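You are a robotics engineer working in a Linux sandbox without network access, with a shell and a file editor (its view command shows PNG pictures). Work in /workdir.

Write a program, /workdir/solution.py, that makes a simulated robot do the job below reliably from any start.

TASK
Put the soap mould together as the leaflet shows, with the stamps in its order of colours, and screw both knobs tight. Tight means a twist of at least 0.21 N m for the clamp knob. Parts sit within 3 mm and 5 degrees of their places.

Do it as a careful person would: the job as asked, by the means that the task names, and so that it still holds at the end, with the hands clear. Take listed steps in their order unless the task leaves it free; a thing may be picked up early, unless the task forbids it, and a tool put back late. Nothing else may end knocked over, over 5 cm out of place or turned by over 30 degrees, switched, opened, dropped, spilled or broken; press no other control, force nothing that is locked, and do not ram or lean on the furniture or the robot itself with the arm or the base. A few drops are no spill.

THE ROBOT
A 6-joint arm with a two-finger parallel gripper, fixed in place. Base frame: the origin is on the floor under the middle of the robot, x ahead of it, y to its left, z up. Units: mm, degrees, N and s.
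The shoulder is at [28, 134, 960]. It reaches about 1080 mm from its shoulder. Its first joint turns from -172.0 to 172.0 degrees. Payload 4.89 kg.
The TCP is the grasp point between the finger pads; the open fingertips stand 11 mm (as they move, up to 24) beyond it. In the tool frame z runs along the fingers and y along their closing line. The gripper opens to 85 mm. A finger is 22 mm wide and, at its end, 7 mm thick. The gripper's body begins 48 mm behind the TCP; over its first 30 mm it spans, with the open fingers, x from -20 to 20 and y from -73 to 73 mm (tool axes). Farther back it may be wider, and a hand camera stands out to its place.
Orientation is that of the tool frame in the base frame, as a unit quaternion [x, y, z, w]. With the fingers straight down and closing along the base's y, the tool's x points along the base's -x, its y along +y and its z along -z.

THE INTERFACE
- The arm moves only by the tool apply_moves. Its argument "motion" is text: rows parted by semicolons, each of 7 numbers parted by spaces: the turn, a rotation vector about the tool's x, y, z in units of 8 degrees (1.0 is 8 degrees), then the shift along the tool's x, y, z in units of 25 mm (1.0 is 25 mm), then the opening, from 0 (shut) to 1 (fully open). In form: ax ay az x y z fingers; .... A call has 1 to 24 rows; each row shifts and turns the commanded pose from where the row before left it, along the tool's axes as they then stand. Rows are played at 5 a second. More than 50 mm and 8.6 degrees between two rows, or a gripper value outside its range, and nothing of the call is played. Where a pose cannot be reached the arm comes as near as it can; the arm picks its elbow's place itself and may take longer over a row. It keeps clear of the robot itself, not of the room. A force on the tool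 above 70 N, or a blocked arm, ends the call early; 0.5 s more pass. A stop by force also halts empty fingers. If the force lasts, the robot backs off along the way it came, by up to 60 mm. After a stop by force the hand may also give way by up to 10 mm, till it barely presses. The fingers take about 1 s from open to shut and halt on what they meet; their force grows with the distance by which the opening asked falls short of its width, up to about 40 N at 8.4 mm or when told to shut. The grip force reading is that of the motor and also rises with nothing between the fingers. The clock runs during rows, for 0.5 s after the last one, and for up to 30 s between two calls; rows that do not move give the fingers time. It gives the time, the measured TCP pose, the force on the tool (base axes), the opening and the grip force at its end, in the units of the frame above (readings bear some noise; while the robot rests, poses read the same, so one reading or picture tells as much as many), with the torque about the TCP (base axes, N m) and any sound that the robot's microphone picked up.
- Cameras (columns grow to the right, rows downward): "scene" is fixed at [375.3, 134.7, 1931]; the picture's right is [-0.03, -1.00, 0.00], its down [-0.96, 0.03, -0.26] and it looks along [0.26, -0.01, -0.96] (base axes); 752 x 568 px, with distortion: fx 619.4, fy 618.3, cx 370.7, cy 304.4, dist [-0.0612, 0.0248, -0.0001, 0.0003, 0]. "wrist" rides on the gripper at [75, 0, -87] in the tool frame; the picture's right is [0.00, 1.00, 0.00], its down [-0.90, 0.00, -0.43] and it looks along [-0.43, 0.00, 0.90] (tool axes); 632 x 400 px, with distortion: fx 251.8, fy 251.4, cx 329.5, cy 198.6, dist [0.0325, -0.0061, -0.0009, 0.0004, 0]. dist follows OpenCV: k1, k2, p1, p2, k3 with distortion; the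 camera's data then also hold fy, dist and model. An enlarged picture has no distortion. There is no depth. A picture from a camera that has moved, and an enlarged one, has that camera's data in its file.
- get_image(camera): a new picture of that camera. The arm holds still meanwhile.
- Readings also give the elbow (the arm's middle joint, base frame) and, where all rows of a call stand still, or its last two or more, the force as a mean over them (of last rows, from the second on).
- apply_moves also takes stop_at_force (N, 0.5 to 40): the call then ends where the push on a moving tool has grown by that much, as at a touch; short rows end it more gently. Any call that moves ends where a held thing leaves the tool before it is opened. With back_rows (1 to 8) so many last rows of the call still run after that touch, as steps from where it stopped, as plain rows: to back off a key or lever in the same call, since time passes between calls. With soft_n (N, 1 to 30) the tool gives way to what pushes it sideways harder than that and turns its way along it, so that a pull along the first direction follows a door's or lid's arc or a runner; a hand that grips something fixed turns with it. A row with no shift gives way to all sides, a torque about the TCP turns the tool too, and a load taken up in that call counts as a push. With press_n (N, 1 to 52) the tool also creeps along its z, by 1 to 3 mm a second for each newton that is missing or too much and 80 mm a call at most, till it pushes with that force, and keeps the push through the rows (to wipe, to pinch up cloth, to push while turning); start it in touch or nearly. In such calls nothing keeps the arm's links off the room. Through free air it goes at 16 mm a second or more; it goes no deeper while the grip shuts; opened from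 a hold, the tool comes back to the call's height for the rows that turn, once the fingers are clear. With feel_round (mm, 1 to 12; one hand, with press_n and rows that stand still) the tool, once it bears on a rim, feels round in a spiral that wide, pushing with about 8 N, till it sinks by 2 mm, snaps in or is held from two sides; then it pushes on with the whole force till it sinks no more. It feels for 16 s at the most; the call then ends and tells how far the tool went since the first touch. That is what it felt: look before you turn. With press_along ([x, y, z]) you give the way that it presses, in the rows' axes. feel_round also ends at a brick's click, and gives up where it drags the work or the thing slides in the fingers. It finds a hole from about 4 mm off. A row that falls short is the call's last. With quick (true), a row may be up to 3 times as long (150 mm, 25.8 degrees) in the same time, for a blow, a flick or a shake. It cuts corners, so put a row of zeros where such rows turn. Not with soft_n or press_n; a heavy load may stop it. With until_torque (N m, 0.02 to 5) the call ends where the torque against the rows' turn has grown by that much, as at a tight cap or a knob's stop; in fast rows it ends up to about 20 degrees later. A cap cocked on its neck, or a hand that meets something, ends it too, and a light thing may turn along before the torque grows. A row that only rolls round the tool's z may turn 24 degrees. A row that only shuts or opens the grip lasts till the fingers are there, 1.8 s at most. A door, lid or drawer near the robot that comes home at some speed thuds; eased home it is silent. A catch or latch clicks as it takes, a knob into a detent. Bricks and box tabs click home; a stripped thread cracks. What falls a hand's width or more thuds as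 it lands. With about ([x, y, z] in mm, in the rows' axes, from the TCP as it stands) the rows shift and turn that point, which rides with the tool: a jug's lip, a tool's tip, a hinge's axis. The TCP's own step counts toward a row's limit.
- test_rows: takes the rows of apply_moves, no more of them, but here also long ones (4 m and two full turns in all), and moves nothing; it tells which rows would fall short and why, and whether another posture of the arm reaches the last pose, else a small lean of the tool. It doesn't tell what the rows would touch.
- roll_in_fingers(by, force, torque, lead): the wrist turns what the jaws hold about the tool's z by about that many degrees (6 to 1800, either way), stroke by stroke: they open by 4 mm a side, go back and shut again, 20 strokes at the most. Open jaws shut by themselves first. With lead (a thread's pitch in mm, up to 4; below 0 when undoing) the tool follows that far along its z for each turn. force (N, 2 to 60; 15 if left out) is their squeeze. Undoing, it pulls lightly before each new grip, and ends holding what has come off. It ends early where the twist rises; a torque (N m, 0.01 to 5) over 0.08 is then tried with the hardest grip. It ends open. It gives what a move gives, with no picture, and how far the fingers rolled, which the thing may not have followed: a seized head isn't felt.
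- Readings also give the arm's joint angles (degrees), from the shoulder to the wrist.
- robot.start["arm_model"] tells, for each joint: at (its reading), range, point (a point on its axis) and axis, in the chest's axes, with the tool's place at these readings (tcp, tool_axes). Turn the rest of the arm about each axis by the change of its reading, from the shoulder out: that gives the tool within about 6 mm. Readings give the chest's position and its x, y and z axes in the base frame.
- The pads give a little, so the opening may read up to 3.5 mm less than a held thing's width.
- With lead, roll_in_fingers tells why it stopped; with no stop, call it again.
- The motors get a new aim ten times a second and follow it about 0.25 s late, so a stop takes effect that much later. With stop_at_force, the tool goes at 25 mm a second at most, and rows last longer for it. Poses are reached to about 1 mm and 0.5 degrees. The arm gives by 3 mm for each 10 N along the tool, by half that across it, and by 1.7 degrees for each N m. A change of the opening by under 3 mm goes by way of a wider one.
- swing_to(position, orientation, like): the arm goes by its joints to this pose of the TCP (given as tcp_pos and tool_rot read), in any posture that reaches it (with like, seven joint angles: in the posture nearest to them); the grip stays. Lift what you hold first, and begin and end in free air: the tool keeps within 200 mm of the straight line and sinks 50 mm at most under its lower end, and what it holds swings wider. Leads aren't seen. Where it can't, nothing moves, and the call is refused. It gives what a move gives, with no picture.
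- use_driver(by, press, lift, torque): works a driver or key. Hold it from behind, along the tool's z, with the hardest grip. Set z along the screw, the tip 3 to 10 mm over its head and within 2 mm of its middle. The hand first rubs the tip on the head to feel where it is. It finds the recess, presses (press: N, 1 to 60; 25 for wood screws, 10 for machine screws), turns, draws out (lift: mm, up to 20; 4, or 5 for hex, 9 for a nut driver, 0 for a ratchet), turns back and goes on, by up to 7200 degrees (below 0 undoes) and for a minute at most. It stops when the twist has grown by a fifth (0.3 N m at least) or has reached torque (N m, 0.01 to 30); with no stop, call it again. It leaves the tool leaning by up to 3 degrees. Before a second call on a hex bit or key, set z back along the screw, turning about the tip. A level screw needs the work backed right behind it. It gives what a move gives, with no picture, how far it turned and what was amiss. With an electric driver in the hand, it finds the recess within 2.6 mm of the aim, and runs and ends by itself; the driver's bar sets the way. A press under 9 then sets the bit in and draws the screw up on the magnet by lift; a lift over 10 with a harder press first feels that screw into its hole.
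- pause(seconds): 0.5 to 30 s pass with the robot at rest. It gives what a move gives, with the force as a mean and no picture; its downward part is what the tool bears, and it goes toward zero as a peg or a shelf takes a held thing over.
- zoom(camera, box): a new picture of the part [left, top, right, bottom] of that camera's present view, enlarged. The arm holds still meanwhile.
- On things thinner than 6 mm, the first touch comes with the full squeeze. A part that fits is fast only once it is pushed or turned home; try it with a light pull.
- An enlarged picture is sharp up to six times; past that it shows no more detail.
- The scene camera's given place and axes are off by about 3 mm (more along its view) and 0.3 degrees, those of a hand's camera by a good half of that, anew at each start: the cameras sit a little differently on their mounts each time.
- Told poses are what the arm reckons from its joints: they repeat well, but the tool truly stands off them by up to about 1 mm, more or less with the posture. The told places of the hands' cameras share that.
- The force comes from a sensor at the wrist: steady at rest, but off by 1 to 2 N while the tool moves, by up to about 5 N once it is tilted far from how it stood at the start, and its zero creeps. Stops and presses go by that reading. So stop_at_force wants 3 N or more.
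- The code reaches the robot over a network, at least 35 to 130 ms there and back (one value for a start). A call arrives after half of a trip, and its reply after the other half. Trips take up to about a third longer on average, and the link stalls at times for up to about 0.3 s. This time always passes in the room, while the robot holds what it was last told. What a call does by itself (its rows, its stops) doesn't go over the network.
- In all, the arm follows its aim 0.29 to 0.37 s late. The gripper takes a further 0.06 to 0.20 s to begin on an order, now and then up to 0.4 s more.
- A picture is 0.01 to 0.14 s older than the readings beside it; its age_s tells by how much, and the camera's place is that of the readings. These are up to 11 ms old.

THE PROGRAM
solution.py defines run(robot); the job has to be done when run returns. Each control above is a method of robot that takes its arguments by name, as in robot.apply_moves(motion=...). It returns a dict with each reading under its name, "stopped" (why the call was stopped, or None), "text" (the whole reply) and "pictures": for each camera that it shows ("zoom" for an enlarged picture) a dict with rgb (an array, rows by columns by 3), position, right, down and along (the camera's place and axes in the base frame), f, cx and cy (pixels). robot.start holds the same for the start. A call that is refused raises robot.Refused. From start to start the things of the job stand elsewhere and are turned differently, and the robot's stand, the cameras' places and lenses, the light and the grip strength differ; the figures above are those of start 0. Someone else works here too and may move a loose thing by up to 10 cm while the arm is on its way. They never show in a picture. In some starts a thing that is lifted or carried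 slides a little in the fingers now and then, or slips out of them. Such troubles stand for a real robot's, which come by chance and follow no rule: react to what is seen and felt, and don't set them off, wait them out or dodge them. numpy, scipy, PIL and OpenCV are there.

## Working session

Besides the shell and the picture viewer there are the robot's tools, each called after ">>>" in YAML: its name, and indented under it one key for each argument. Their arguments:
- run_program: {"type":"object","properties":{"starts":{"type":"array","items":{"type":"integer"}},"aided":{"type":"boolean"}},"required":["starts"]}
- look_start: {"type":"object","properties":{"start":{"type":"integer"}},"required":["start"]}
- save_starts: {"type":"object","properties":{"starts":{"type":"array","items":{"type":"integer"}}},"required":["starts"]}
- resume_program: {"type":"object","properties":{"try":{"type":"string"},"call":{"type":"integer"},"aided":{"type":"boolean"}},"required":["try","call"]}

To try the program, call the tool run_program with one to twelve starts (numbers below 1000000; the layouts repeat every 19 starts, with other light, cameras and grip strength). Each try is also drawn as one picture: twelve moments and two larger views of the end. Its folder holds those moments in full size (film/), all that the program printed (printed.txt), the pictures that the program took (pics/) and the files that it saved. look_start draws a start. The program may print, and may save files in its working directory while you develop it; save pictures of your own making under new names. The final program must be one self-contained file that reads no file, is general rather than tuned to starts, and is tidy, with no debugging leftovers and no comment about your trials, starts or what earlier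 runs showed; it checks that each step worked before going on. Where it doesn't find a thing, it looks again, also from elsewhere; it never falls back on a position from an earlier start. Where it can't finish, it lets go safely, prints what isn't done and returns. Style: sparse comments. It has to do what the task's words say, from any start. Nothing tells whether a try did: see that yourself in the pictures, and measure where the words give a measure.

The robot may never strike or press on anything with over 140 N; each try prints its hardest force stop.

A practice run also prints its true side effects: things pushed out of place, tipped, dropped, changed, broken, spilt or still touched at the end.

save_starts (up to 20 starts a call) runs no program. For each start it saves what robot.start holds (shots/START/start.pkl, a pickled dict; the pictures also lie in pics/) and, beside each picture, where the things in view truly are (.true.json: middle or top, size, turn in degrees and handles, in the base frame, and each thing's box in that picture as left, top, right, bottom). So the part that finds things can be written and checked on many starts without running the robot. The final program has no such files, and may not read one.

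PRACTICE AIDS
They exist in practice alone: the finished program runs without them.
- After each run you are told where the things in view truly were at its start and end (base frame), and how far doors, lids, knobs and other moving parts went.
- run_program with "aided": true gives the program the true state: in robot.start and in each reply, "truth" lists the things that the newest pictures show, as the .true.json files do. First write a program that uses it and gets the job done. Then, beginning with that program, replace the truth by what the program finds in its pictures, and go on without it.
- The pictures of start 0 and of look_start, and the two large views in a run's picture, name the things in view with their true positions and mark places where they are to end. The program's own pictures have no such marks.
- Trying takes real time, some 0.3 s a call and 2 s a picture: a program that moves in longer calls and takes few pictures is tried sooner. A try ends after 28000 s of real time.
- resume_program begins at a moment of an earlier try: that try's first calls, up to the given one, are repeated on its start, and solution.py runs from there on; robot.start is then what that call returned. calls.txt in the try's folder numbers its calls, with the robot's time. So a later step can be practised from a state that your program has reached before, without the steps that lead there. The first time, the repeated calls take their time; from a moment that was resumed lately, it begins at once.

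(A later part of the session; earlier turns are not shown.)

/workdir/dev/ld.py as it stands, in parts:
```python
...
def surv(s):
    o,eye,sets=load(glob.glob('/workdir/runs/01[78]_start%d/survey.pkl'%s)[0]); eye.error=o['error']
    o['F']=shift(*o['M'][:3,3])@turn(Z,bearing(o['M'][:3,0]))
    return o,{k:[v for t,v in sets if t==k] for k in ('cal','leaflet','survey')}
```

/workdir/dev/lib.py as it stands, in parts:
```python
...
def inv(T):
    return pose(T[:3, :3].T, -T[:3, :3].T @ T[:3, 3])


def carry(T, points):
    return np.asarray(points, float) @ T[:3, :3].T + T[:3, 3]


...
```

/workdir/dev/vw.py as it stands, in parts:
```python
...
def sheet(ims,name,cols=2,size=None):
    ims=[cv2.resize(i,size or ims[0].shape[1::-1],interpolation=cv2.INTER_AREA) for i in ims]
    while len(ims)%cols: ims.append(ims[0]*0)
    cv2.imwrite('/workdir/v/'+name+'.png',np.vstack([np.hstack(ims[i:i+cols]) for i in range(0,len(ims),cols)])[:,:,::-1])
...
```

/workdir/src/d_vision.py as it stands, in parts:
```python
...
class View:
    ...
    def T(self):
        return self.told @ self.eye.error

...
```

```bash
cd /workdir; cat src/d_vision.py src/e_bench.py src/f_find.py src/h_job.py
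```

```text
# ---------------------------------------------------------------- pictures and edge fitting

class View:
    """An enlarged picture from the hand's camera."""

    def __init__(self, picture, eye, opening):
        self.eye, self.opening, self.rgb = eye, opening, picture["rgb"]
        axes = np.array([picture["right"], picture["down"], picture["along"]], float).T
        self.told = pose(Rotation.from_matrix(axes).as_matrix(), picture["position"])
        self.f, self.centre = picture["f"], np.array([picture["cx"], picture["cy"]])
        self.levels = {}

    @property
    def T(self):
        return self.told @ self.eye.error

    @property
    def tool(self):
        return self.told @ inv(self.eye.mount)

    def level(self, n):
        if n not in self.levels:
            self.levels[n] = cv2.pyrDown(self.level(n - 1)) if n else self.rgb.astype(np.float32)
        return self.levels[n]

    def project(self, points):
        local = carry(inv(self.T), points)
        return local[..., :2] / np.maximum(local[..., 2:], 1) * self.f + self.centre

    def ray(self, pixel):
        return self.T[:3, :3] @ np.r_[(np.asarray(pixel) - self.centre) / self.f, 1]

    def frames(self, pixels, border=4):
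        return ((pixels > border) & (pixels < np.array(self.rgb.shape[1::-1]) - 1 - border)).all(-1)

    def shows(self, points, solids=(), grow=1.0):
        """Which points lie in the picture with neither the fingers nor the solids before them."""
        seen = self.frames(self.project(points))
        eye, tool = self.T[:3, 3], self.tool
        for solid in [part.moved(tool) for part in finger_solids(self.opening)] + list(solids):
            if seen.any():
                seen[seen] = ~solid.hides(eye, points[seen], grow)
        return seen

    def free(self):
        """A mask of the pixels that the fingers leave free."""
        mask = np.pad(np.ones(np.array(self.rgb.shape[:2]) - 2, np.uint8), 1)
        for solid in finger_solids(self.opening)[1:]:
            if solid.T[2, 3] > -70:
                outline = self.project(carry(self.tool, solid.skin(200)))
                hull = cv2.convexHull(np.clip(outline, -9000, 9000).astype(np.int32))
                cv2.fillConvexPoly(mask, hull, 0)
                cv2.polylines(mask, [hull], True, 0, int(self.f / 40))
        return mask

    def colours(self, points):
        pixels = self.project(points).astype(np.float32)
        grid = pixels.reshape(len(pixels), -1, 2)
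        return cv2.remap(self.level(0), grid[..., 0], grid[..., 1], cv2.INTER_LINEAR).reshape(*pixels.shape[:-1], 3)


class Eye:
    """The hand's camera: where it is told to sit, and how far it truly sits from there."""

    def __init__(self, robot, arm):
        self.robot, self.arm = robot, arm
        self.lens = robot.start["pictures"]["wrist"]
        self.size = np.array(self.lens["rgb"].shape[1::-1], float)
        self.error, self.mount, self.mounts = np.eye(4), CAMERA, []

    def zoom(self, middle, times):
        half = self.size / times / 2
        middle = np.clip(middle, half, self.size - half)
        reply = self.robot.zoom(camera="wrist", box=[float(v) for v in (*middle - half, *middle + half)])
        view = View(reply["pictures"]["zoom"], self, self.arm.width)
        self.mounts.append(gap(CAMERA, inv(self.arm.T) @ view.told))
        self.mount = CAMERA @ twist(np.median(self.mounts, axis=0))
        return view

    def pixels(self, tool, points):
        local = carry(inv(tool @ self.mount), points)
        flat = local[..., :2] / np.maximum(local[..., 2:], 1)
        spread = (flat ** 2).sum(-1, keepdims=True)
        k1, k2 = self.lens["dist"][:2]
        warp = 1 + k1 * np.minimum(spread, 2.5) + k2 * np.minimum(spread, 2.5) ** 2
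        return flat * warp * self.lens["f"] + (self.lens["cx"], self.lens["cy"])

    def shoot(self, points, least=2.5, most=6.0):
        """As few pictures as hold the points, each enlarged at least so many times."""
        pixels = self.pixels(self.arm.T, points)
        pixels = pixels[((pixels > 0) & (pixels < self.size)).all(1)]
        if not len(pixels):
            return []
        low, high = pixels.min(0) - 7, pixels.max(0) + 7
        counts = np.ceil((high - low) / self.size * least).astype(int)
        cell = (high - low) / counts
        times = min(most, (self.size / cell).min())
        middles = [low + cell * (np.array(index) + 0.5) for index in np.ndindex(*counts)]
        return [self.zoom(m, times) for m in middles if (np.abs(pixels - m) < cell / 2).all(1).any()]

    def panorama(self):
        return [self.zoom(self.size * (u, v), 2.4) for v in (0.21, 0.6) for u in (0.3, 0.7)]


class Trace:
    """The edges of a shape that one view shows, and the picture's contrast across them."""
    STEP = 0.5

    def __init__(self, shape, T, view, solids):
        self.view = view
        eye = carry(inv(T), view.T[:3, 3])
        sight = unit(eye - shape.edges[:, :3])
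        facing = np.maximum((sight * shape.edges[:, 6:9]).sum(1), (sight * shape.edges[:, 9:]).sum(1))
        keep = (facing > 0.07) & (np.abs((sight * shape.edges[:, 3:6]).sum(1)) < 0.93)
        if not shape.disc:
            keep &= ~shape.solid.hides(eye, shape.edges[:, :3], -0.4)
        keep[keep] = view.shows(carry(T, shape.edges[keep, :3]), solids, 0.8)
        self.edges, self.line = shape.edges[keep], shape.line[keep]

    def scan(self, T, reach):
        view = self.view
        points = carry(T, self.edges[:, :3])
        self.origin = view.project(points)
        along = unit(view.project(points + self.edges[:, 3:6] @ T[:3, :3].T) - self.origin)
        self.across = along[:, ::-1] * (1, -1)
        self.scale = view.f / np.median(carry(inv(view.T), points)[:, 2])
        self.reach = max(2.0, reach * self.scale)
        level = int(np.clip(np.ceil(np.log2(self.reach / 14)), 0, 3))
        self.grain = 2 ** level
        count = int((self.reach / self.grain + 3) / self.STEP)
        steps = np.arange(-count, count + 1) * self.STEP
        self.offsets = steps * self.grain
        line = (self.origin / self.grain)[:, None] + steps[:, None] * self.across[:, None]
        profile = 0
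        for aside in (-1.2, 0, 1.2):
            grid = (line + aside * along[:, None]).astype(np.float32)
            profile = profile + cv2.remap(view.level(level), grid[..., 0], grid[..., 1], cv2.INTER_CUBIC,
                                          borderMode=cv2.BORDER_REPLICATE) / 3
        slope = ndimage.gaussian_filter1d(profile, 0.75 / self.STEP, axis=1, order=1) / self.STEP
        light = ndimage.uniform_filter1d(profile.mean(2), 9, axis=1)
        self.contrast = np.linalg.norm(slope, axis=2) / (light + 40)
        self.strength = self.contrast ** 2 / (self.contrast ** 2 + 0.03 ** 2)

    def match(self):
        """For each sample the offset of the likeliest edge, and its strength."""
        c = self.contrast
        peak = np.zeros(c.shape, bool)
        peak[:, 1:-1] = (c[:, 1:-1] >= c[:, :-2]) & (c[:, 1:-1] > c[:, 2:])
        merit = peak * self.strength * c ** 0.3 * np.exp(-(self.offsets / self.reach) ** 2)
        best = np.clip(merit.argmax(1), 1, c.shape[1] - 2)
        rows = np.arange(len(best))
        before, at, after = c[rows, best - 1], c[rows, best], c[rows, best + 1]
        fine = np.clip((before - after) / (2 * (before - 2 * at + after) - 1e-9), -1, 1)
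        return self.offsets[best] + fine * self.STEP * self.grain, self.strength[rows, best] * peak[rows, best]

    def slopes(self, T):
        """Pixels across each edge for a step of the part (six numbers) and of the camera (six more)."""
        to_camera = inv(self.view.T) @ T
        local = carry(to_camera, self.edges[:, :3])
        sideways = -(self.across * local[:, :2]).sum(1) / local[:, 2]
        push = np.c_[self.across, sideways] * self.view.f / local[:, 2:]
        own = push @ to_camera[:3, :3]
        return np.hstack([own, np.radians(np.cross(self.edges[:, :3], own)), -push, -np.radians(np.cross(local, push))])


def traces_of(shape, T, views, solids):
    near = [s for s in solids if s.distance(T[:3, 3]) < shape.size.max() / 2 + 120
            and (s.T[2, 3] + np.abs(s.T[2, :3]) @ s.half > T[2, 3] - shape.size.min() / 2 + 2)]
    traces = [Trace(shape, T, view, near) for view in views
              if view.frames(view.project(carry(T, shape.edges[::7, :3]))).any()]
    return [trace for trace in traces if len(trace.edges) > 5]


def slide(traces, T, moves, reach):
    """Of some small steps of the part, the one that lays most of its edges on contrast."""
    total = np.zeros(len(moves))
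    for trace in traces:
        trace.scan(T, reach)
        index = np.rint((trace.slopes(T)[:, :6] @ moves.T - trace.offsets[0]) / (trace.STEP * trace.grain))
        inside = (index >= 0) & (index < len(trace.offsets))
        merit = trace.strength * np.minimum(trace.contrast / 0.15, 1) ** 0.5
        found = np.take_along_axis(merit, np.where(inside, index, 0).astype(int), 1) * inside
        total += (found / np.sqrt(np.bincount(trace.line)[trace.line])[:, None]).sum(0)
    return moves[np.argmax(total - 1e-3 * np.linalg.norm(moves, axis=1))]


def support(traces, T):
    """The share of the visible edges that the pictures bear out; short edges count for more than their length."""
    hits, weights = [], []
    for trace in traces:
        trace.scan(T, 0.8)
        offset, strength = trace.match()
        hits.append(np.minimum(strength / 0.5, 1) * (np.abs(offset) < max(1.3, 0.55 * trace.scale)))
        weights.append(1 / np.sqrt(np.bincount(trace.line)[trace.line]))
    return np.average(np.concatenate(hits), weights=np.concatenate(weights)) if hits else 0.0


def fit(shape, T, views, solids=(), slack=(3, 3, 1, 1, 1, 2), search=0.0, reaches=(2, 1.2, 0.7, 0.5), eye=None):
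    """Lays a shape's edges on those in the views. Gives its pose and their support.

    slack is how far the pose may be from T, along and round its own axes; search is the radius of a first
    search over the table; with eye, that camera's error is fitted too.
    """
    traces = traces_of(shape, T, views, solids)
    if not traces:
        return T, 0.0
    if search:
        span = np.linspace(-search, search, 2 * int(min(search / 0.6, 12)) + 1)
        moves = np.array([(x, y, 0) for x in span for y in span]) @ T[:3, :3]
        T = T @ twist(slide(traces, T, np.hstack([moves, 0 * moves]), 1.3 * search))
        traces = traces_of(shape, T, views, solids) or traces
    guess, count = T, 12 if eye else 6
    stiffness = 1 / np.r_[slack, 2, 2, 2, 0.3, 0.3, 0.3][:count] ** 2
    for reach in reaches:
        slopes, offsets, weights, widths = [], [], [], []
        for trace in traces:
            trace.scan(T, reach)
            offset, strength = trace.match()
            noise = np.hypot(0.5 * trace.grain, 0.12 * trace.scale)
            slopes.append(trace.slopes(T)[:, :count] / noise)
            offsets.append(offset / noise)
            weights.append(strength ** 2 / np.sqrt(np.bincount(trace.line)[trace.line]))
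            widths.append(np.full(len(offset), max(1.0, 0.25 * trace.reach / noise)))
        slopes, offsets, weights, widths = map(np.concatenate, (slopes, offsets, weights, widths))
        drift = np.r_[gap(guess, T), gap(np.eye(4), eye.error) if eye else []]
        step = np.zeros(count)
        for loosen in (3, 2, 1.4, 1, 1):
            trust = weights / (1 + ((offsets - slopes @ step) / (widths * loosen)) ** 2) ** 2
            step = np.linalg.solve(slopes.T @ (slopes * trust[:, None]) + np.diag(stiffness),
                                   slopes.T @ (trust * offsets) - stiffness * drift)
        T = T @ twist(step[:6])
        if eye:
            eye.error = eye.error @ twist(step[6:])
    return T, support(traces, T)


# ---------------------------------------------------------------- the bench and the ways across it

class Part:
    def __init__(self, shape, T):
        self.shape, self.T, self.fitted = shape, T, False

    @property
    def solid(self):
        return self.shape.solid.moved(self.T)


def floor_at(point):
    """The height of what lies under a point of the mould's frame."""
    if abs(point[0]) < BASE.size[0] / 2 and abs(point[1]) < BASE.size[1] / 2:
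        return 0.0
    return MAT if MAT_X[0] < point[0] < MAT_X[1] and MAT_Y[0] < point[1] < MAT_Y[1] else TABLE


class Bench:
    """What is known to stand within reach."""

    def __init__(self, arm):
        self.arm = arm
        self.mould = self.frame = self.held = self.hold = None
        self.fixed = [block((300, 1400), (-900, 1100), (0, BENCH_HEIGHT + 100))]
        self.parts = []

    def set_mould(self, T):
        self.mould = T
        self.frame = shift(*T[:3, 3]) @ turn(Z, bearing(T[:3, 0]))
        self.fixed = [solid.moved(self.frame) for solid in fixtures() + [LEAFLET_ROOM]]

    def set_leaflet(self, T):
        self.fixed[-1] = block((-214, 214), (-150, 152), (-130, 3)).moved(T)

    def local(self, points):
        return carry(inv(self.frame), points)

    def solids(self, *without):
        return self.fixed + [part.solid for part in self.parts if part not in without and part is not self.held]

    def room(self, T, obstacles, opening, load=None):
        """How much room the hand, its load and the arm have with the tool at T."""
        posture = self.arm.posture(T)
        if posture is None or abs(posture[0]) > ROLL_LIMIT:
            return -np.inf
        groups = hand_balls(round(opening)) + (() if load is None else ((load, 0.0),))
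        least = 30.0
        for points, radii in groups:
            least = min(least, obstacles.room(carry(T, points), radii))
            if least < -3:
                return least
        return min(least, obstacles.room(posture[1], posture[2] + 12))

    def route(self, goal):
        """The corners of the lowest clear way from the tool's place to the goal."""
        arm, obstacles = self.arm, Obstacles(self.solids())
        opening = max(arm.width, arm.opening)
        load = carry(self.hold, self.held.shape.solid.skin(6)) if self.held else None

        def clear(A, B, margin):
            return all(self.room(T, obstacles, opening, load) > margin for T in arm.between(A, B, 14))

        start = arm.aim
        tight = [min(self.room(T, obstacles, opening, load), 8) - 1.5 for T in (start, goal)]
        low = max(start[2, 3], goal[2, 3])
        if min(tight) > 6 and clear(start, goal, 20):
            return [goal]
        for pull, detour in ((0, False), (0.7, False), (0, True), (0.7, True)):
            for lift in (0, 12, 25, 40, 60, 85, 120, 170, 230):
                corners = []
                for T in (start, goal):
                    rise = low + lift - T[2, 3]
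                    corners.append(shift(*(rise * Z + pull * rise * unit((arm.origin - T[:3, 3]) * (1, 1, 0)))) @ T)
                if detour:
                    corners.insert(1, downward((550, 180, low + lift), 190))
                if (all(clear(A, B, 11) for A, B in zip(corners, corners[1:]))
                        and clear(start, corners[0], tight[0]) and clear(corners[-1], goal, tight[1])):
                    return corners + [goal]
        raise Trouble("there is no clear way for the hand")

    def go(self, goal, rest=1):
        if not self.arm.travel(*self.route(goal), rest=rest):
            raise Trouble("the move ended early: %s" % (self.arm.reply["stopped"] or "out of reach"))

    def vantage(self, target, distance, lean, around=0.0, above=12.0):
        """A clear tool pose from which the camera sees the target at this distance and lean from upright.

        around is the side that it looks from, 0 being the robot's; above is the sight line's angle to the fingers.
        """
        obstacles = Obstacles(self.solids())
        toward = bearing(self.arm.origin - target) % 360
        wanted = (turn(Z, toward + around) @ turn(Y, lean))[:3, 2]
        spare = (turn(Z, toward) @ turn(Y, 55))[:3, 2]
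        for share, stretch, heading in itertools.product(np.linspace(0, 1, 11), (1, 1.25), (0, -35, 35)):
            away = unit(wanted + share * (spare - wanted))
            T = downward((0, 0, 0), toward + heading)
            T = swing((T @ turn(Y, -above))[:3, 2], -away) @ T
            T = shift(*(target + stretch * distance * away - carry(T, CAMERA[:3, 3]))) @ T
            if self.room(T, obstacles, self.arm.opening) > 18:
                return T
        raise Trouble("there is no clear place to look from")
# ---------------------------------------------------------------- finding things

class Mosaic:
    """The pictures from one place, laid out on a level plane; rows run along its x, columns along its y."""

    def __init__(self, views, frame, xs, ys):
        self.views, self.frame, self.corner = views, frame, np.array([xs[0], ys[0]], float)
        self.eye = carry(inv(frame), views[0].T[:3, 3])
        size = int(ys[1] - ys[0]), int(xs[1] - xs[0])
        total, weight = np.zeros(size[::-1] + (3,), np.float32), np.zeros(size[::-1], np.float32)
        for view in views:
            plane = inv(view.T) @ frame @ shift(*self.corner)
            lens = np.array([[view.f, 0, view.centre[0]], [0, view.f, view.centre[1]], [0, 0, 1]])
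            warp = functools.partial(cv2.warpPerspective, M=lens @ plane[:3, [1, 0, 3]], dsize=size,
                                     flags=cv2.INTER_LINEAR | cv2.WARP_INVERSE_MAP)
            ahead = np.add.outer(plane[2, 0] * np.arange(size[1]), plane[2, 1] * np.arange(size[0])) + plane[2, 3] > 0
            share = warp(cv2.distanceTransform(view.free(), cv2.DIST_L1, 3)) * ahead
            total += warp(view.level(0)) * share[..., None]
            weight += share
        self.valid = weight > 1
        self.rgb = total / np.maximum(weight, 1e-3)[..., None]

    def place(self, pixel, height):
        """The point at this height that shows at this row and column."""
        point = np.r_[self.corner + pixel, 0]
        return self.eye + (point - self.eye) * (1 - height / self.eye[2])


def hsv(rgb):
    """Hue in degrees, saturation and value."""
    rgb = np.asarray(rgb, np.float32)
    return np.moveaxis(cv2.cvtColor(rgb.reshape(-1, 1, 3) + 1, cv2.COLOR_RGB2HSV).reshape(rgb.shape), -1, 0)


def patches(mask, least):
    """The pixels of each connected patch."""
    labels, _ = ndimage.label(cv2.morphologyEx(mask.astype(np.uint8), cv2.MORPH_OPEN, np.ones((3, 3))))
    found = [np.argwhere(labels[box] == n + 1) + (box[0].start, box[1].start)
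             for n, box in enumerate(ndimage.find_objects(labels))]
    return [pixels for pixels in found if len(pixels) >= least]


def find_base(views):
    """The base's pose, by its red mark."""
    mosaic = Mosaic(views, shift(z=BENCH_HEIGHT - TABLE), (250, 1100), (-450, 900))
    hue, saturation, _ = hsv(mosaic.rgb)
    for pixels in patches(mosaic.valid & (np.abs((hue + 182) % 360 - 180) < 16) & (saturation > 0.35), 500):
        middle = pixels.mean(0)
        spread, axes = np.linalg.eigh(np.cov(pixels.T))
        width, length = np.sqrt(12 * spread)
        if width < 16 and 100 < length < 135:
            place = carry(mosaic.frame, mosaic.place(middle, 0))
            T = shift(*place) @ turn(Z, bearing(axes[:, 0] * np.sign(axes[:, 0] @ place[:2]))) @ shift(x=93)
            T, backing = fit(BASE, T, views, slack=(6, 6, 6, 0.3, 0.3, 2), search=8, reaches=(5, 3, 2, 1))
            if backing > 0.5:
                return T
    return None
# ---------------------------------------------------------------- the job

class Job:
    def __init__(self, robot):
        self.robot = robot
        self.arm = Arm(robot)
        self.eye = Eye(robot, self.arm)
        self.bench = Bench(self.arm)

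    def aim_camera(self, place, heading, pitch):
        """Takes the camera to a place in the mould's frame, or as near to it as there is room."""
        bench = self.bench
        obstacles = Obstacles(bench.solids())
        place, home = carry(bench.frame, place), np.array([520, bench.frame[1, 3], place[2] + bench.frame[2, 3]])
        for share in np.linspace(0, 1, 31):
            T = downward((0, 0, 0), heading + bearing(bench.frame[:3, 0]), pitch - 45 * share * (pitch > 0))
            T = shift(*(place + share * (home - place) - carry(T, CAMERA[:3, 3]))) @ T
            if bench.room(T, obstacles, self.arm.opening) > 22:
                return bench.go(T)
        raise Trouble("there is no clear place to look from")

    def find_mould(self):
        for place in ((580, 220, 1200), (680, 220, 1150), (500, 50, 1150), (500, 400, 1150)):
            self.bench.go(downward(place, 180, 5))
            T = find_base(self.eye.panorama())
            if T is not None:
                self.bench.set_mould(T)
                return
        raise Trouble("the base is not to be seen")

    def calibrate(self):
        """Looks at the base from several sides, which gives both its pose and the camera's seat on the hand."""
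        T, views = self.bench.mould, []
        for place, heading, pitch in (((-110, 0, 290), 180, 0), ((-40, 110, 250), 115, 0), ((-60, 0, 230), 180, 12),
                                      ((-40, -110, 250), 255, 0), ((-190, 0, 260), 180, -12)):
            self.aim_camera(place, heading, pitch)
            views += self.eye.shoot(carry(T, BASE.edges[:, :3]), 2.2)
        T, _ = fit(BASE, T, views[:2], slack=(5, 5, 3, 0.3, 0.3, 2), search=5, reaches=(3, 2, 1))
        T, backing = fit(BASE, T, views, slack=(5, 5, 3, 0.3, 0.3, 2), reaches=(4, 3, 2, 1.2, 0.7, 0.5, 0.5), eye=self.eye)
        if backing < 0.65:
            raise Trouble("the base does not look as it should")
        self.bench.set_mould(T)
        self.base_views = views
```

```bash
cd /workdir; cat dev/ld.py dev/vw.py dev/exh.py dev/exi.py dev/collect.py dev/e4.py dev/e5.py; nproc; free -g | head -2
```

```text
import sys,pickle,cv2,numpy as np,json,glob,time
sys.path.insert(0,'/workdir/dev')
from lib import *
import vw
np.set_printoptions(precision=2,suppress=True,linewidth=170)
class FakeEye:
    def __init__(s,mount): s.error=np.eye(4); s.mount=mount
def mkview(d,eye):
    v=View.__new__(View); v.eye=eye; v.opening=d['opening']; v.rgb=cv2.imdecode(d['rgb'],1); v.told=d['told']; v.f=d['f']; v.centre=d['centre']; v.levels={}
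    return v
def load(path):
    o=pickle.load(open(path,'rb')); eye=FakeEye(o['mount'])
    return o,eye,[(t,[mkview(d,eye) for d in ds]) for t,ds in o['sets']]
def draw(view,items,solids=(),k=2):
    im=cv2.resize(view.rgb,None,fx=k,fy=k,interpolation=cv2.INTER_CUBIC)
    for shape,T in items:
        for tr in traces_of(shape,T,[view],solids):
            for u in view.project(carry(T,tr.edges[:,:3])):
                cv2.circle(im,tuple(np.round((u*k+(k-1)/2)*16).astype(int)),16,(255,0,255),-1,cv2.LINE_AA,4)
    return im
def p6(T): return np.r_[T[:3,3],Rotation.from_matrix(T[:3,:3]).as_euler('xyz',degrees=True)]
def surv(s):
    o,eye,sets=load(glob.glob('/workdir/runs/01[78]_start%d/survey.pkl'%s)[0]); eye.error=o['error']
    o['F']=shift(*o['M'][:3,3])@turn(Z,bearing(o['M'][:3,0]))
    return o,{k:[v for t,v in sets if t==k] for k in ('cal','leaflet','survey')}
import pickle,cv2,numpy as np
def sheet(ims,name,cols=2,size=None):
    ims=[cv2.resize(i,size or ims[0].shape[1::-1],interpolation=cv2.INTER_AREA) for i in ims]
    while len(ims)%cols: ims.append(ims[0]*0)
    cv2.imwrite('/workdir/v/'+name+'.png',np.vstack([np.hstack(ims[i:i+cols]) for i in range(0,len(ims),cols)])[:,:,::-1])
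def proj(p,P):
    q=(np.asarray(P,float)-p['position'])@np.array([p['right'],p['down'],p['along']]).T
    return q[...,:2]/q[...,2:]*p['f']+[p['cx'],p['cy']]
def ortho(p,c,size,res,z,grid=10):
    xs=c[0]-(np.arange(int(size[0]/res))+.5)*res+size[0]/2; ys=c[1]-(np.arange(int(size[1]/res))+.5)*res+size[1]/2
    X,Y=np.meshgrid(xs,ys,indexing='ij'); uv=proj(p,np.dstack([X,Y,X*0+z])).astype(np.float32)
    im=cv2.remap(p['rgb'],uv[...,0],uv[...,1],cv2.INTER_CUBIC).copy()
    if grid:
        for x in range(int(xs.min()//grid+1)*grid,int(xs.max()),grid):
            r=int((xs[0]-x)/res); cv2.line(im,(0,r),(12,r),(255,255,0)); 
            if x%(2*grid)==0: cv2.putText(im,str(x),(14,r+4),0,.35,(255,255,0))
        for y in range(int(ys.min()//grid+1)*grid,int(ys.max()),grid):
            r=int((ys[0]-y)/res); cv2.line(im,(r,0),(r,12),(255,255,0)); 
            if y%(2*grid)==0: cv2.putText(im,str(y),(r-10,24),0,.35,(255,255,0))
    return im
def bp(p,u,v):
    d=np.array([(u-p['cx'])/p['f'],(v-p['cy'])/p['f'],1])@np.array([p['right'],p['down'],p['along']]); return d/np.linalg.norm(d)
def tri(*obs):
    A=np.zeros((3,3));b=np.zeros(3)
    for p,u,v in obs:
        d=bp(p,u,v);M=np.eye(3)-np.outer(d,d);A+=M;b+=M@p['position']
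    return np.linalg.solve(A,b)
def onz(p,u,v,z):
    d=bp(p,u,v); return p['position']+d*(z-p['position'][2])/d[2]
import pickle,os
np.set_printoptions(precision=2,suppress=True,linewidth=170)
def p6(T): return np.r_[T[:3,3],Rotation.from_matrix(T[:3,:3]).as_euler('xyz',degrees=True)]
def cam_at(p,heading,pitch):
    T=downward((0,0,0),heading,pitch); return shift(*(np.array(p)-carry(T,CAMERA[:3,3])))@T
class X_:
    def __init__(s,robot,name=None):
        s.robot=robot; s.arm=Arm(robot); s.eye=Eye.__new__(Eye); s.eye.robot=robot; s.eye.arm=s.arm; s.n=0; s.d={}
        if name:
            d=pickle.load(open('/workdir/dev/st_%s.pkl'%name,'rb')); s.d=d
            s.eye.lens,s.eye.size,s.eye.error,s.eye.mount,s.eye.mounts=d['eye']; s.M=d['M']; s.truth=d['truth']; s.arm.origin=d['origin']; s.arm.opening=d['opening']; s.arm.aim=d['aim']
        else:
            s.eye=Eye(robot,s.arm); s.truth=robot.start['truth']; s.cal()
    def save(s,name):
        e=s.eye; s.d.update(eye=(e.lens,e.size,e.error,e.mount,e.mounts),M=s.M,truth=s.truth,origin=s.arm.origin,opening=s.arm.opening,aim=s.arm.aim)
        pickle.dump(s.d,open('/workdir/dev/st_%s.pkl'%name,'wb'))
    def cal(s):
        arm,eye=s.arm,s.eye
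        ld=[t for t in s.truth if t['name']=='long divider'][0]['centre']; M=shift(ld[0]+60,ld[1]-302,767)
        pts=carry(M,BASE.edges[:,:3]); vs=[]
        for x,y,z,h,p in ((-110,0,290,180,0),(-40,110,250,105,0),(-40,-110,250,255,0),(-60,0,230,180,12),(-190,0,260,180,-12)):
            arm.travel(cam_at(carry(M,(x,y,z)),h,p),rest=1); vs+=eye.shoot(pts,2.2)
        M,sup=fit(BASE,M,vs[:2],slack=(5,5,3,.3,.3,2),search=7,reaches=(3,2,1))
        s.M,sup=fit(BASE,M,vs,slack=(5,5,3,.3,.3,2),reaches=(4,3,2,1.2,.7,.5,.5),eye=eye); print('M',p6(s.M),sup)
    def tp(s,name,i=0):
        t=[t for t in s.truth if t['name']==name][i]; return shift(*t['centre'])@shift(z=s.M[2,3]-767)@turn(Z,t['yaw'])
    def rep(s,tag=''):
        r=s.arm.reply; print(tag,'tcp',carry(inv(s.M),s.arm.T[:3,3]),'lag',gap(s.arm.T,s.arm.aim),'F',s.arm.force,'Mo',r['moment'],'w',r['gripper_width'],r['gripper_force'],r['stopped'],[k for k in r if k.startswith('sound') or k.startswith('hear')] and r['text'])
    def pic(s,views,items,name):
        ims=[]
        for view in views:
            k=2; im=cv2.resize(view.rgb,None,fx=k,fy=k,interpolation=cv2.INTER_CUBIC)
            for shape,T in items:
                for tr in traces_of(shape,T,[view],()):
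                    for u in view.project(carry(T,tr.edges[:,:3])): cv2.circle(im,tuple(np.round((u*k+(k-1)/2)*16).astype(int)),20,(255,0,255),-1,cv2.LINE_AA,4)
            ims.append(cv2.resize(im,(790,500),interpolation=cv2.INTER_AREA))
        while len(ims)%2: ims.append(ims[0]*0)
        cv2.imwrite('/workdir/v/'+name+'.png',np.vstack([np.hstack(ims[i:i+2]) for i in range(0,len(ims),2)])[:,:,::-1])
    def look(s,shape,T,heading=180,slack=(4,4,2,2,2,3)):
        vs=[]
        for dx,p in ((-30,12),(-110,-8)):
            c=T[:3,3]+turn(Z,heading-180)[:3,:3]@(dx,0,215)
            s.arm.travel(cam_at(c,heading,p),rest=1); vs+=s.eye.shoot(carry(T,shape.edges[:,:3]),2.0)
        T2,sup=fit(shape,T,vs,slack=slack,search=4); print('look',shape.name,gap(T,T2),round(sup,2)); s.vs=vs
        return T2
    def grab(s,G,opening):
        arm=s.arm; arm.opening=opening; arm.travel(pose(G[:3,:3],[*G[:2,3],s.M[2,3]+130])); arm.settle(raised(G,25))
        arm.move(G,stop_at_force=8,rest=1); s.rep('down'); arm.set_fingers(0); arm.still(); s.rep('shut')
    def inhand(s,shape,H,slack=(2,1,2,1.5,2,1.5)):
        T=s.arm.T@H; vs=s.eye.shoot(carry(T,shape.edges[:,:3]),2.0); tool=vs[0].tool
        T2,sup=fit(shape,tool@H,vs,slack=slack,search=2); print('inhand',gap(tool@H,T2),round(sup,2)); s.vs=vs
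        return inv(tool)@T2
import time
def tip_in(x,goal,H,size,mouth,roll=8,pitch=1.0,a=(1.8,1.8),rep=False,sx=1,sy=1):
    arm=x.arm; at=goal@shift(z=mouth); corner=np.array([sx*size[0]/2,sy*size[1]/2,-size[2]/2])
    def P(dx,dy,dz,r,p): return at@shift(sx*dx,sy*dy,dz)@about(corner,turn(Y,sx*p)@turn(X,-sy*r))@inv(H)
    A,B=a
    arm.travel(P(-A,-B,12,roll,pitch)); 
    seq=[(-A,-B,6,1,1),(-A,-B,1,1,1),(-A,-B,-2,1,1),(-A,-B,-2.5,1,1),(0,-B,-2.5,1,1),(1,-B,-2.5,1,1),(1,-B,-2.5,1,.5),(1,-B,-2.5,1,0),(1,-B,-3,1,0),(1,0,-3.5,1,0),(1,1.2,-3.5,1,0),(1,1.2,-3.5,1,0),(1,1.2,-3.5,.66,0),(1,1.2,-3.5,.33,0),(1,1.2,-3.5,0,0),(1,1,-4,-.1,0),(0,0,-5,0,0),(0,0,-7,0,0),(0,0,-7,0,0),(0,0,-7,0,0)]
    ps=[P(dx,dy,dz,r*roll,p*pitch) for dx,dy,dz,r,p in seq]
    if rep:
        for s,p in zip(seq,ps): arm.play([p,p,p]); print(s,gap(at,arm.T@H@shift(*corner))[:3]-corner,gap(at,arm.T@H)[3:],arm.force)
    else: arm.play(ps)
def fetch(x,sh,T,heading,off,depth,opening):
    arm=x.arm; T=x.look(sh,T); d=T[:3,0] if T[:3,0]@turn(Z,heading)[:3,0]>0 else -T[:3,0]
    G=downward(T[:3,3]+off*d+(0,0,sh.size[2]/2-depth+tip_length(sh.size[1])),bearing(d)); x.grab(G,opening); H=inv(arm.T)@T
    arm.move(raised(G,30),stride=10); arm.travel(raised(G,150),rest=1); return x.inhand(sh,H)
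def leave(x,opening):
    arm=x.arm; arm.aim=arm.T; arm.set_fingers(opening); arm.move(raised(arm.T,40),stride=15); arm.travel(raised(arm.T,110))
def trials(x,goal,H,sh,mouth,n,**kw):
    arm=x.arm; rng=np.random.default_rng(1); G=goal@inv(H); arm.travel(raised(G,mouth+70))
    for k in range(n+1):
        e=rng.uniform(-1,1,6)*(1,1,.7,.3,.3,.3)*(k<n); g=goal@twist(e)
        tip_in(x,g,H,sh.size,mouth,**kw); r=gap(goal@shift(z=mouth),arm.T@H); print(sh.name,e,'->',r,arm.force)
        if k<n: arm.move(raised(arm.T,3),raised(arm.T,12)); 
    if mouth>10:
        G=raised(pose(G[:3,:3],arm.T[:3,3]),-r[2]-mouth); arm.move(raised(G,-3),stride=4,stop_at_force=10,rest=2); print(' down',gap(goal,arm.T@H),arm.force,arm.reply['stopped'])
import pickle
def run(robot):
    job=Job(robot); arm,eye,bench=job.arm,job.eye,job.bench; out={'sets':[]}
    def keep(tag,views):
        out['sets'].append((tag,[dict(rgb=cv2.imencode('.png',v.rgb)[1],told=v.told,f=v.f,centre=v.centre,opening=v.opening) for v in views]))
    job.find_mould(); a=bench.mould; job.calibrate(); keep('cal',job.base_views[:2]); out['M']=bench.mould; print(np.round(gap(a,bench.mould),1),np.round(gap(np.eye(4),eye.error),2))
    job.aim_camera((-90,0,400),180,-28); keep('leaflet',eye.shoot(carry(bench.frame,[(x,y,z) for x,z in ((140,-27),(370,240)) for y in (-290,290)]),1.0)+eye.shoot(carry(bench.frame,[(x,y,z) for x,z in ((150,-27),(260,60)) for y in (-230,20)]),1.0))
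    for x,y in ((-170,0),(-170,380),(40,380),(40,0),(40,-380),(-170,-380)):
        job.aim_camera((x,y,450),180,10); keep('survey',eye.panorama())
    out['mount']=eye.mount; out['error']=eye.error; out['truth']=robot.start['truth']
    pickle.dump(out,open('survey.pkl','wb'))
KN=[(522,-448,760),(679,-358,760)]
def run(robot):
    x=X_(robot,'shorts'); arm=x.arm; M=x.M; eye=x.eye
    for i,gy in enumerate((139,-139)):
        H=fetch(x,BAR,x.tp('clamp bar',i)@turn(Z,90),180,0,9.5,52); 
        if i==0: x.pic(x.vs,[(BAR,x.vs[0].tool@H)],'e1')
        goal=M@shift(0,gy,42.25); G=goal@inv(H)
        if abs(bearing(G[:3,0]))<90: goal=goal@turn(Z,180); G=goal@inv(H)
        print(p6(H),p6(G)); arm.travel(raised(G,100)); arm.settle(raised(G,36))
        for h in (27,22,17,10,6,3,0,-3):
            arm.move(raised(G,h),stride=3,rest=2,stop_at_force=15); print(h,gap(goal,arm.T@H),arm.force)
        leave(x,46)
    x.save('bars'); print('CALL bars',arm.reply['clock'])
    eyes=[]
    for p in KN:
        ds=[]
        for c,h,pt in (((0,0,190),180,25.5),((-120,0,170),180,-10),((0,140,150),90,-10)):
            arm.travel(cam_at(np.array(p)+c,h,pt),rest=1); ds+=eye.shoot(np.array(p)+np.array([(a,b,z) for a in(-25,25) for b in (-25,25) for z in (-22,5)]))
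        eyes.append([dict(rgb=cv2.imencode('.png',v.rgb)[1],told=v.told@eye.error,f=v.f,centre=v.centre,opening=v.opening) for v in ds])
    pickle.dump(eyes,open('/workdir/dev/tmp2.pkl','wb')); x.save('bars')
def run(robot):
    x=X_(robot,'bars'); arm=x.arm; M=x.M; eye=x.eye
    T=x.look(KNOB,shift(680,-358.5,749),slack=(3,3,2,2,2,8))
    h=bearing(T[:3,0])+22.5; h+=45*round((180-h)/45)
    G=downward(T[:3,3]+(0,0,-9+3+tip_length(30)),h); x.grab(G,46); H=inv(arm.T)@T
    arm.travel(raised(G,150),rest=1); H=x.inhand(KNOB,H); print(p6(H)); x.pic(x.vs,[(KNOB,x.vs[0].tool@H)],'e1')
    goal=M@shift(0,139,52+9); G=downward((0,0,0),180); G=shift(*(goal[:3,3]-(G@H)[:3,3]))@G
    arm.travel(raised(G,90)); arm.settle(raised(G,24))
    for h in (19,17,15,13,11,9,7):
        arm.move(raised(G,h),rest=2); print(h,carry(inv(goal),(arm.T@H)[:3,3]),arm.force)
        if arm.force[2]>5: break
    x.d['H']=H; x.save('knob'); print('CALL',arm.reply['clock'])
    for k in range(5):
        t=time.time(); r=arm.read(robot.roll_in_fingers(by=900,force=25,torque=0.35,lead=1.25)); print(carry(inv(goal),(arm.T@H)[:3,3]),time.time()-t,'\n',r['stopped'],{k:v for k,v in r.items() if k not in ('text','pictures','stopped','elbow','chest position','chest axes','truth','tool_rot')})
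        if r['stopped']: break
    print(r['text'])
    arm.aim=arm.T; arm.opening=arm.width; arm.travel(raised(arm.T,60),rest=1); x.pic(eye.shoot(carry(goal,[(-30,-30,0),(30,30,0),(30,-30,0),(-30,30,0)])),[(KNOB,goal)],'e2')
2
               total        used        free      shared  buff/cache   available
Mem:               3           0           2           0           0           3
```

View /workdir/start0/pics/000_scene.png

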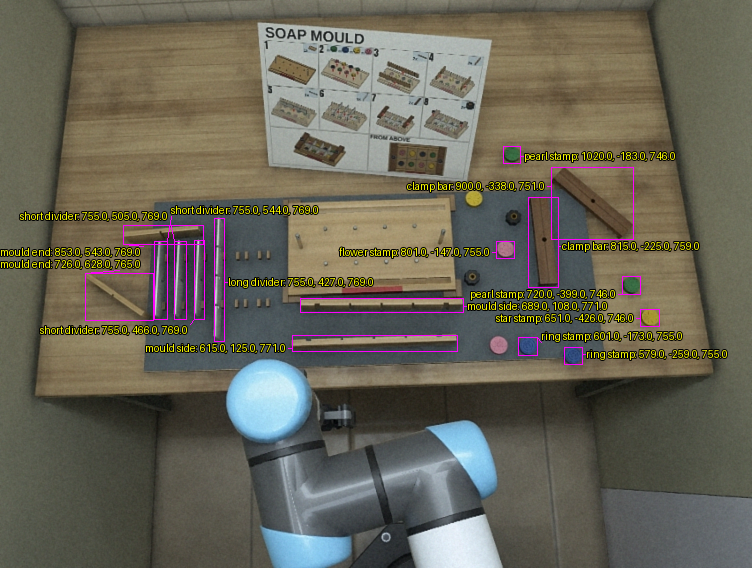

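```bash
cd /workdir; cat > dev/t1.py <<'E'
from ld import *
ims=[]
for s in range(19,38):
    o,d=surv(s)
    ims.append(d['leaflet'][0].rgb)
    if s<21: print([ (v.f,v.rgb.shape) for v in d['leaflet']], carry(inv(o['F']),d['leaflet'][0].T[:3,3]))
vw.sheet(ims,'a',4,(395,250))
o,d=surv(19)
print(o['truth'][0], len(o['truth']))
E
./py dev/t1.py
```

```text
Traceback (most recent call last):
  File "/workdir/dev/t1.py", line 5, in <module>
    ims.append(d['leaflet'][0].rgb)
               ^^^^^^^^^^^^^^^^^^^
AttributeError: 'list' object has no attribute 'rgb'
```

View /workdir/v/a.png

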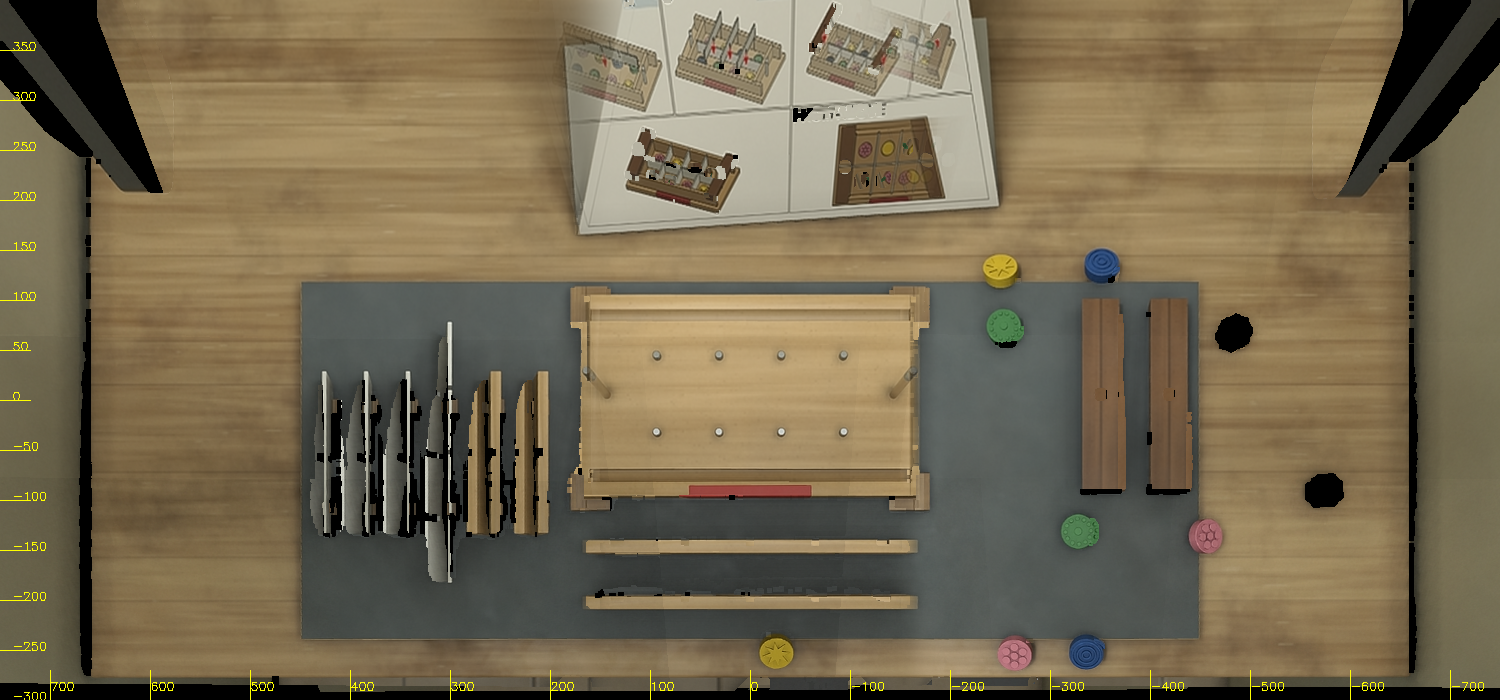

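```bash
cd /workdir; cat > dev/t1.py <<'E'
from ld import *
ims=[]
for s in range(19,38):
    o,d=surv(s)
    ims.append(d['leaflet'][0][0].rgb)
    if s<21: print([ (v.f,v.rgb.shape) for v in d['leaflet'][0]], carry(inv(o['F']),d['leaflet'][0][0].T[:3,3]))
vw.sheet(ims,'a',4,(395,250))
o,d=surv(19)
print(o['truth'][0], len(o['truth']))
vw.sheet([surv(s)[1]['leaflet'][0][1].rgb for s in (19,22,25,28,31,34)],'b',2)
E
./py dev/t1.py
```

```text
[(449.1, (396, 632, 3)), (1013.1, (396, 632, 3))] [-89.42  -1.31 398.31]
[(448.0, (396, 632, 3)), (1010.6, (396, 632, 3))] [-93.6   -2.57 399.35]
{'name': 'mould side', 'centre': [689.0, 108.0, 771.0], 'size': [310.0, 12.0, 45.0], 'yaw': 89.0, 'tilt': 0, 'foot_top_z': [749.0, 794.0]} 16
```

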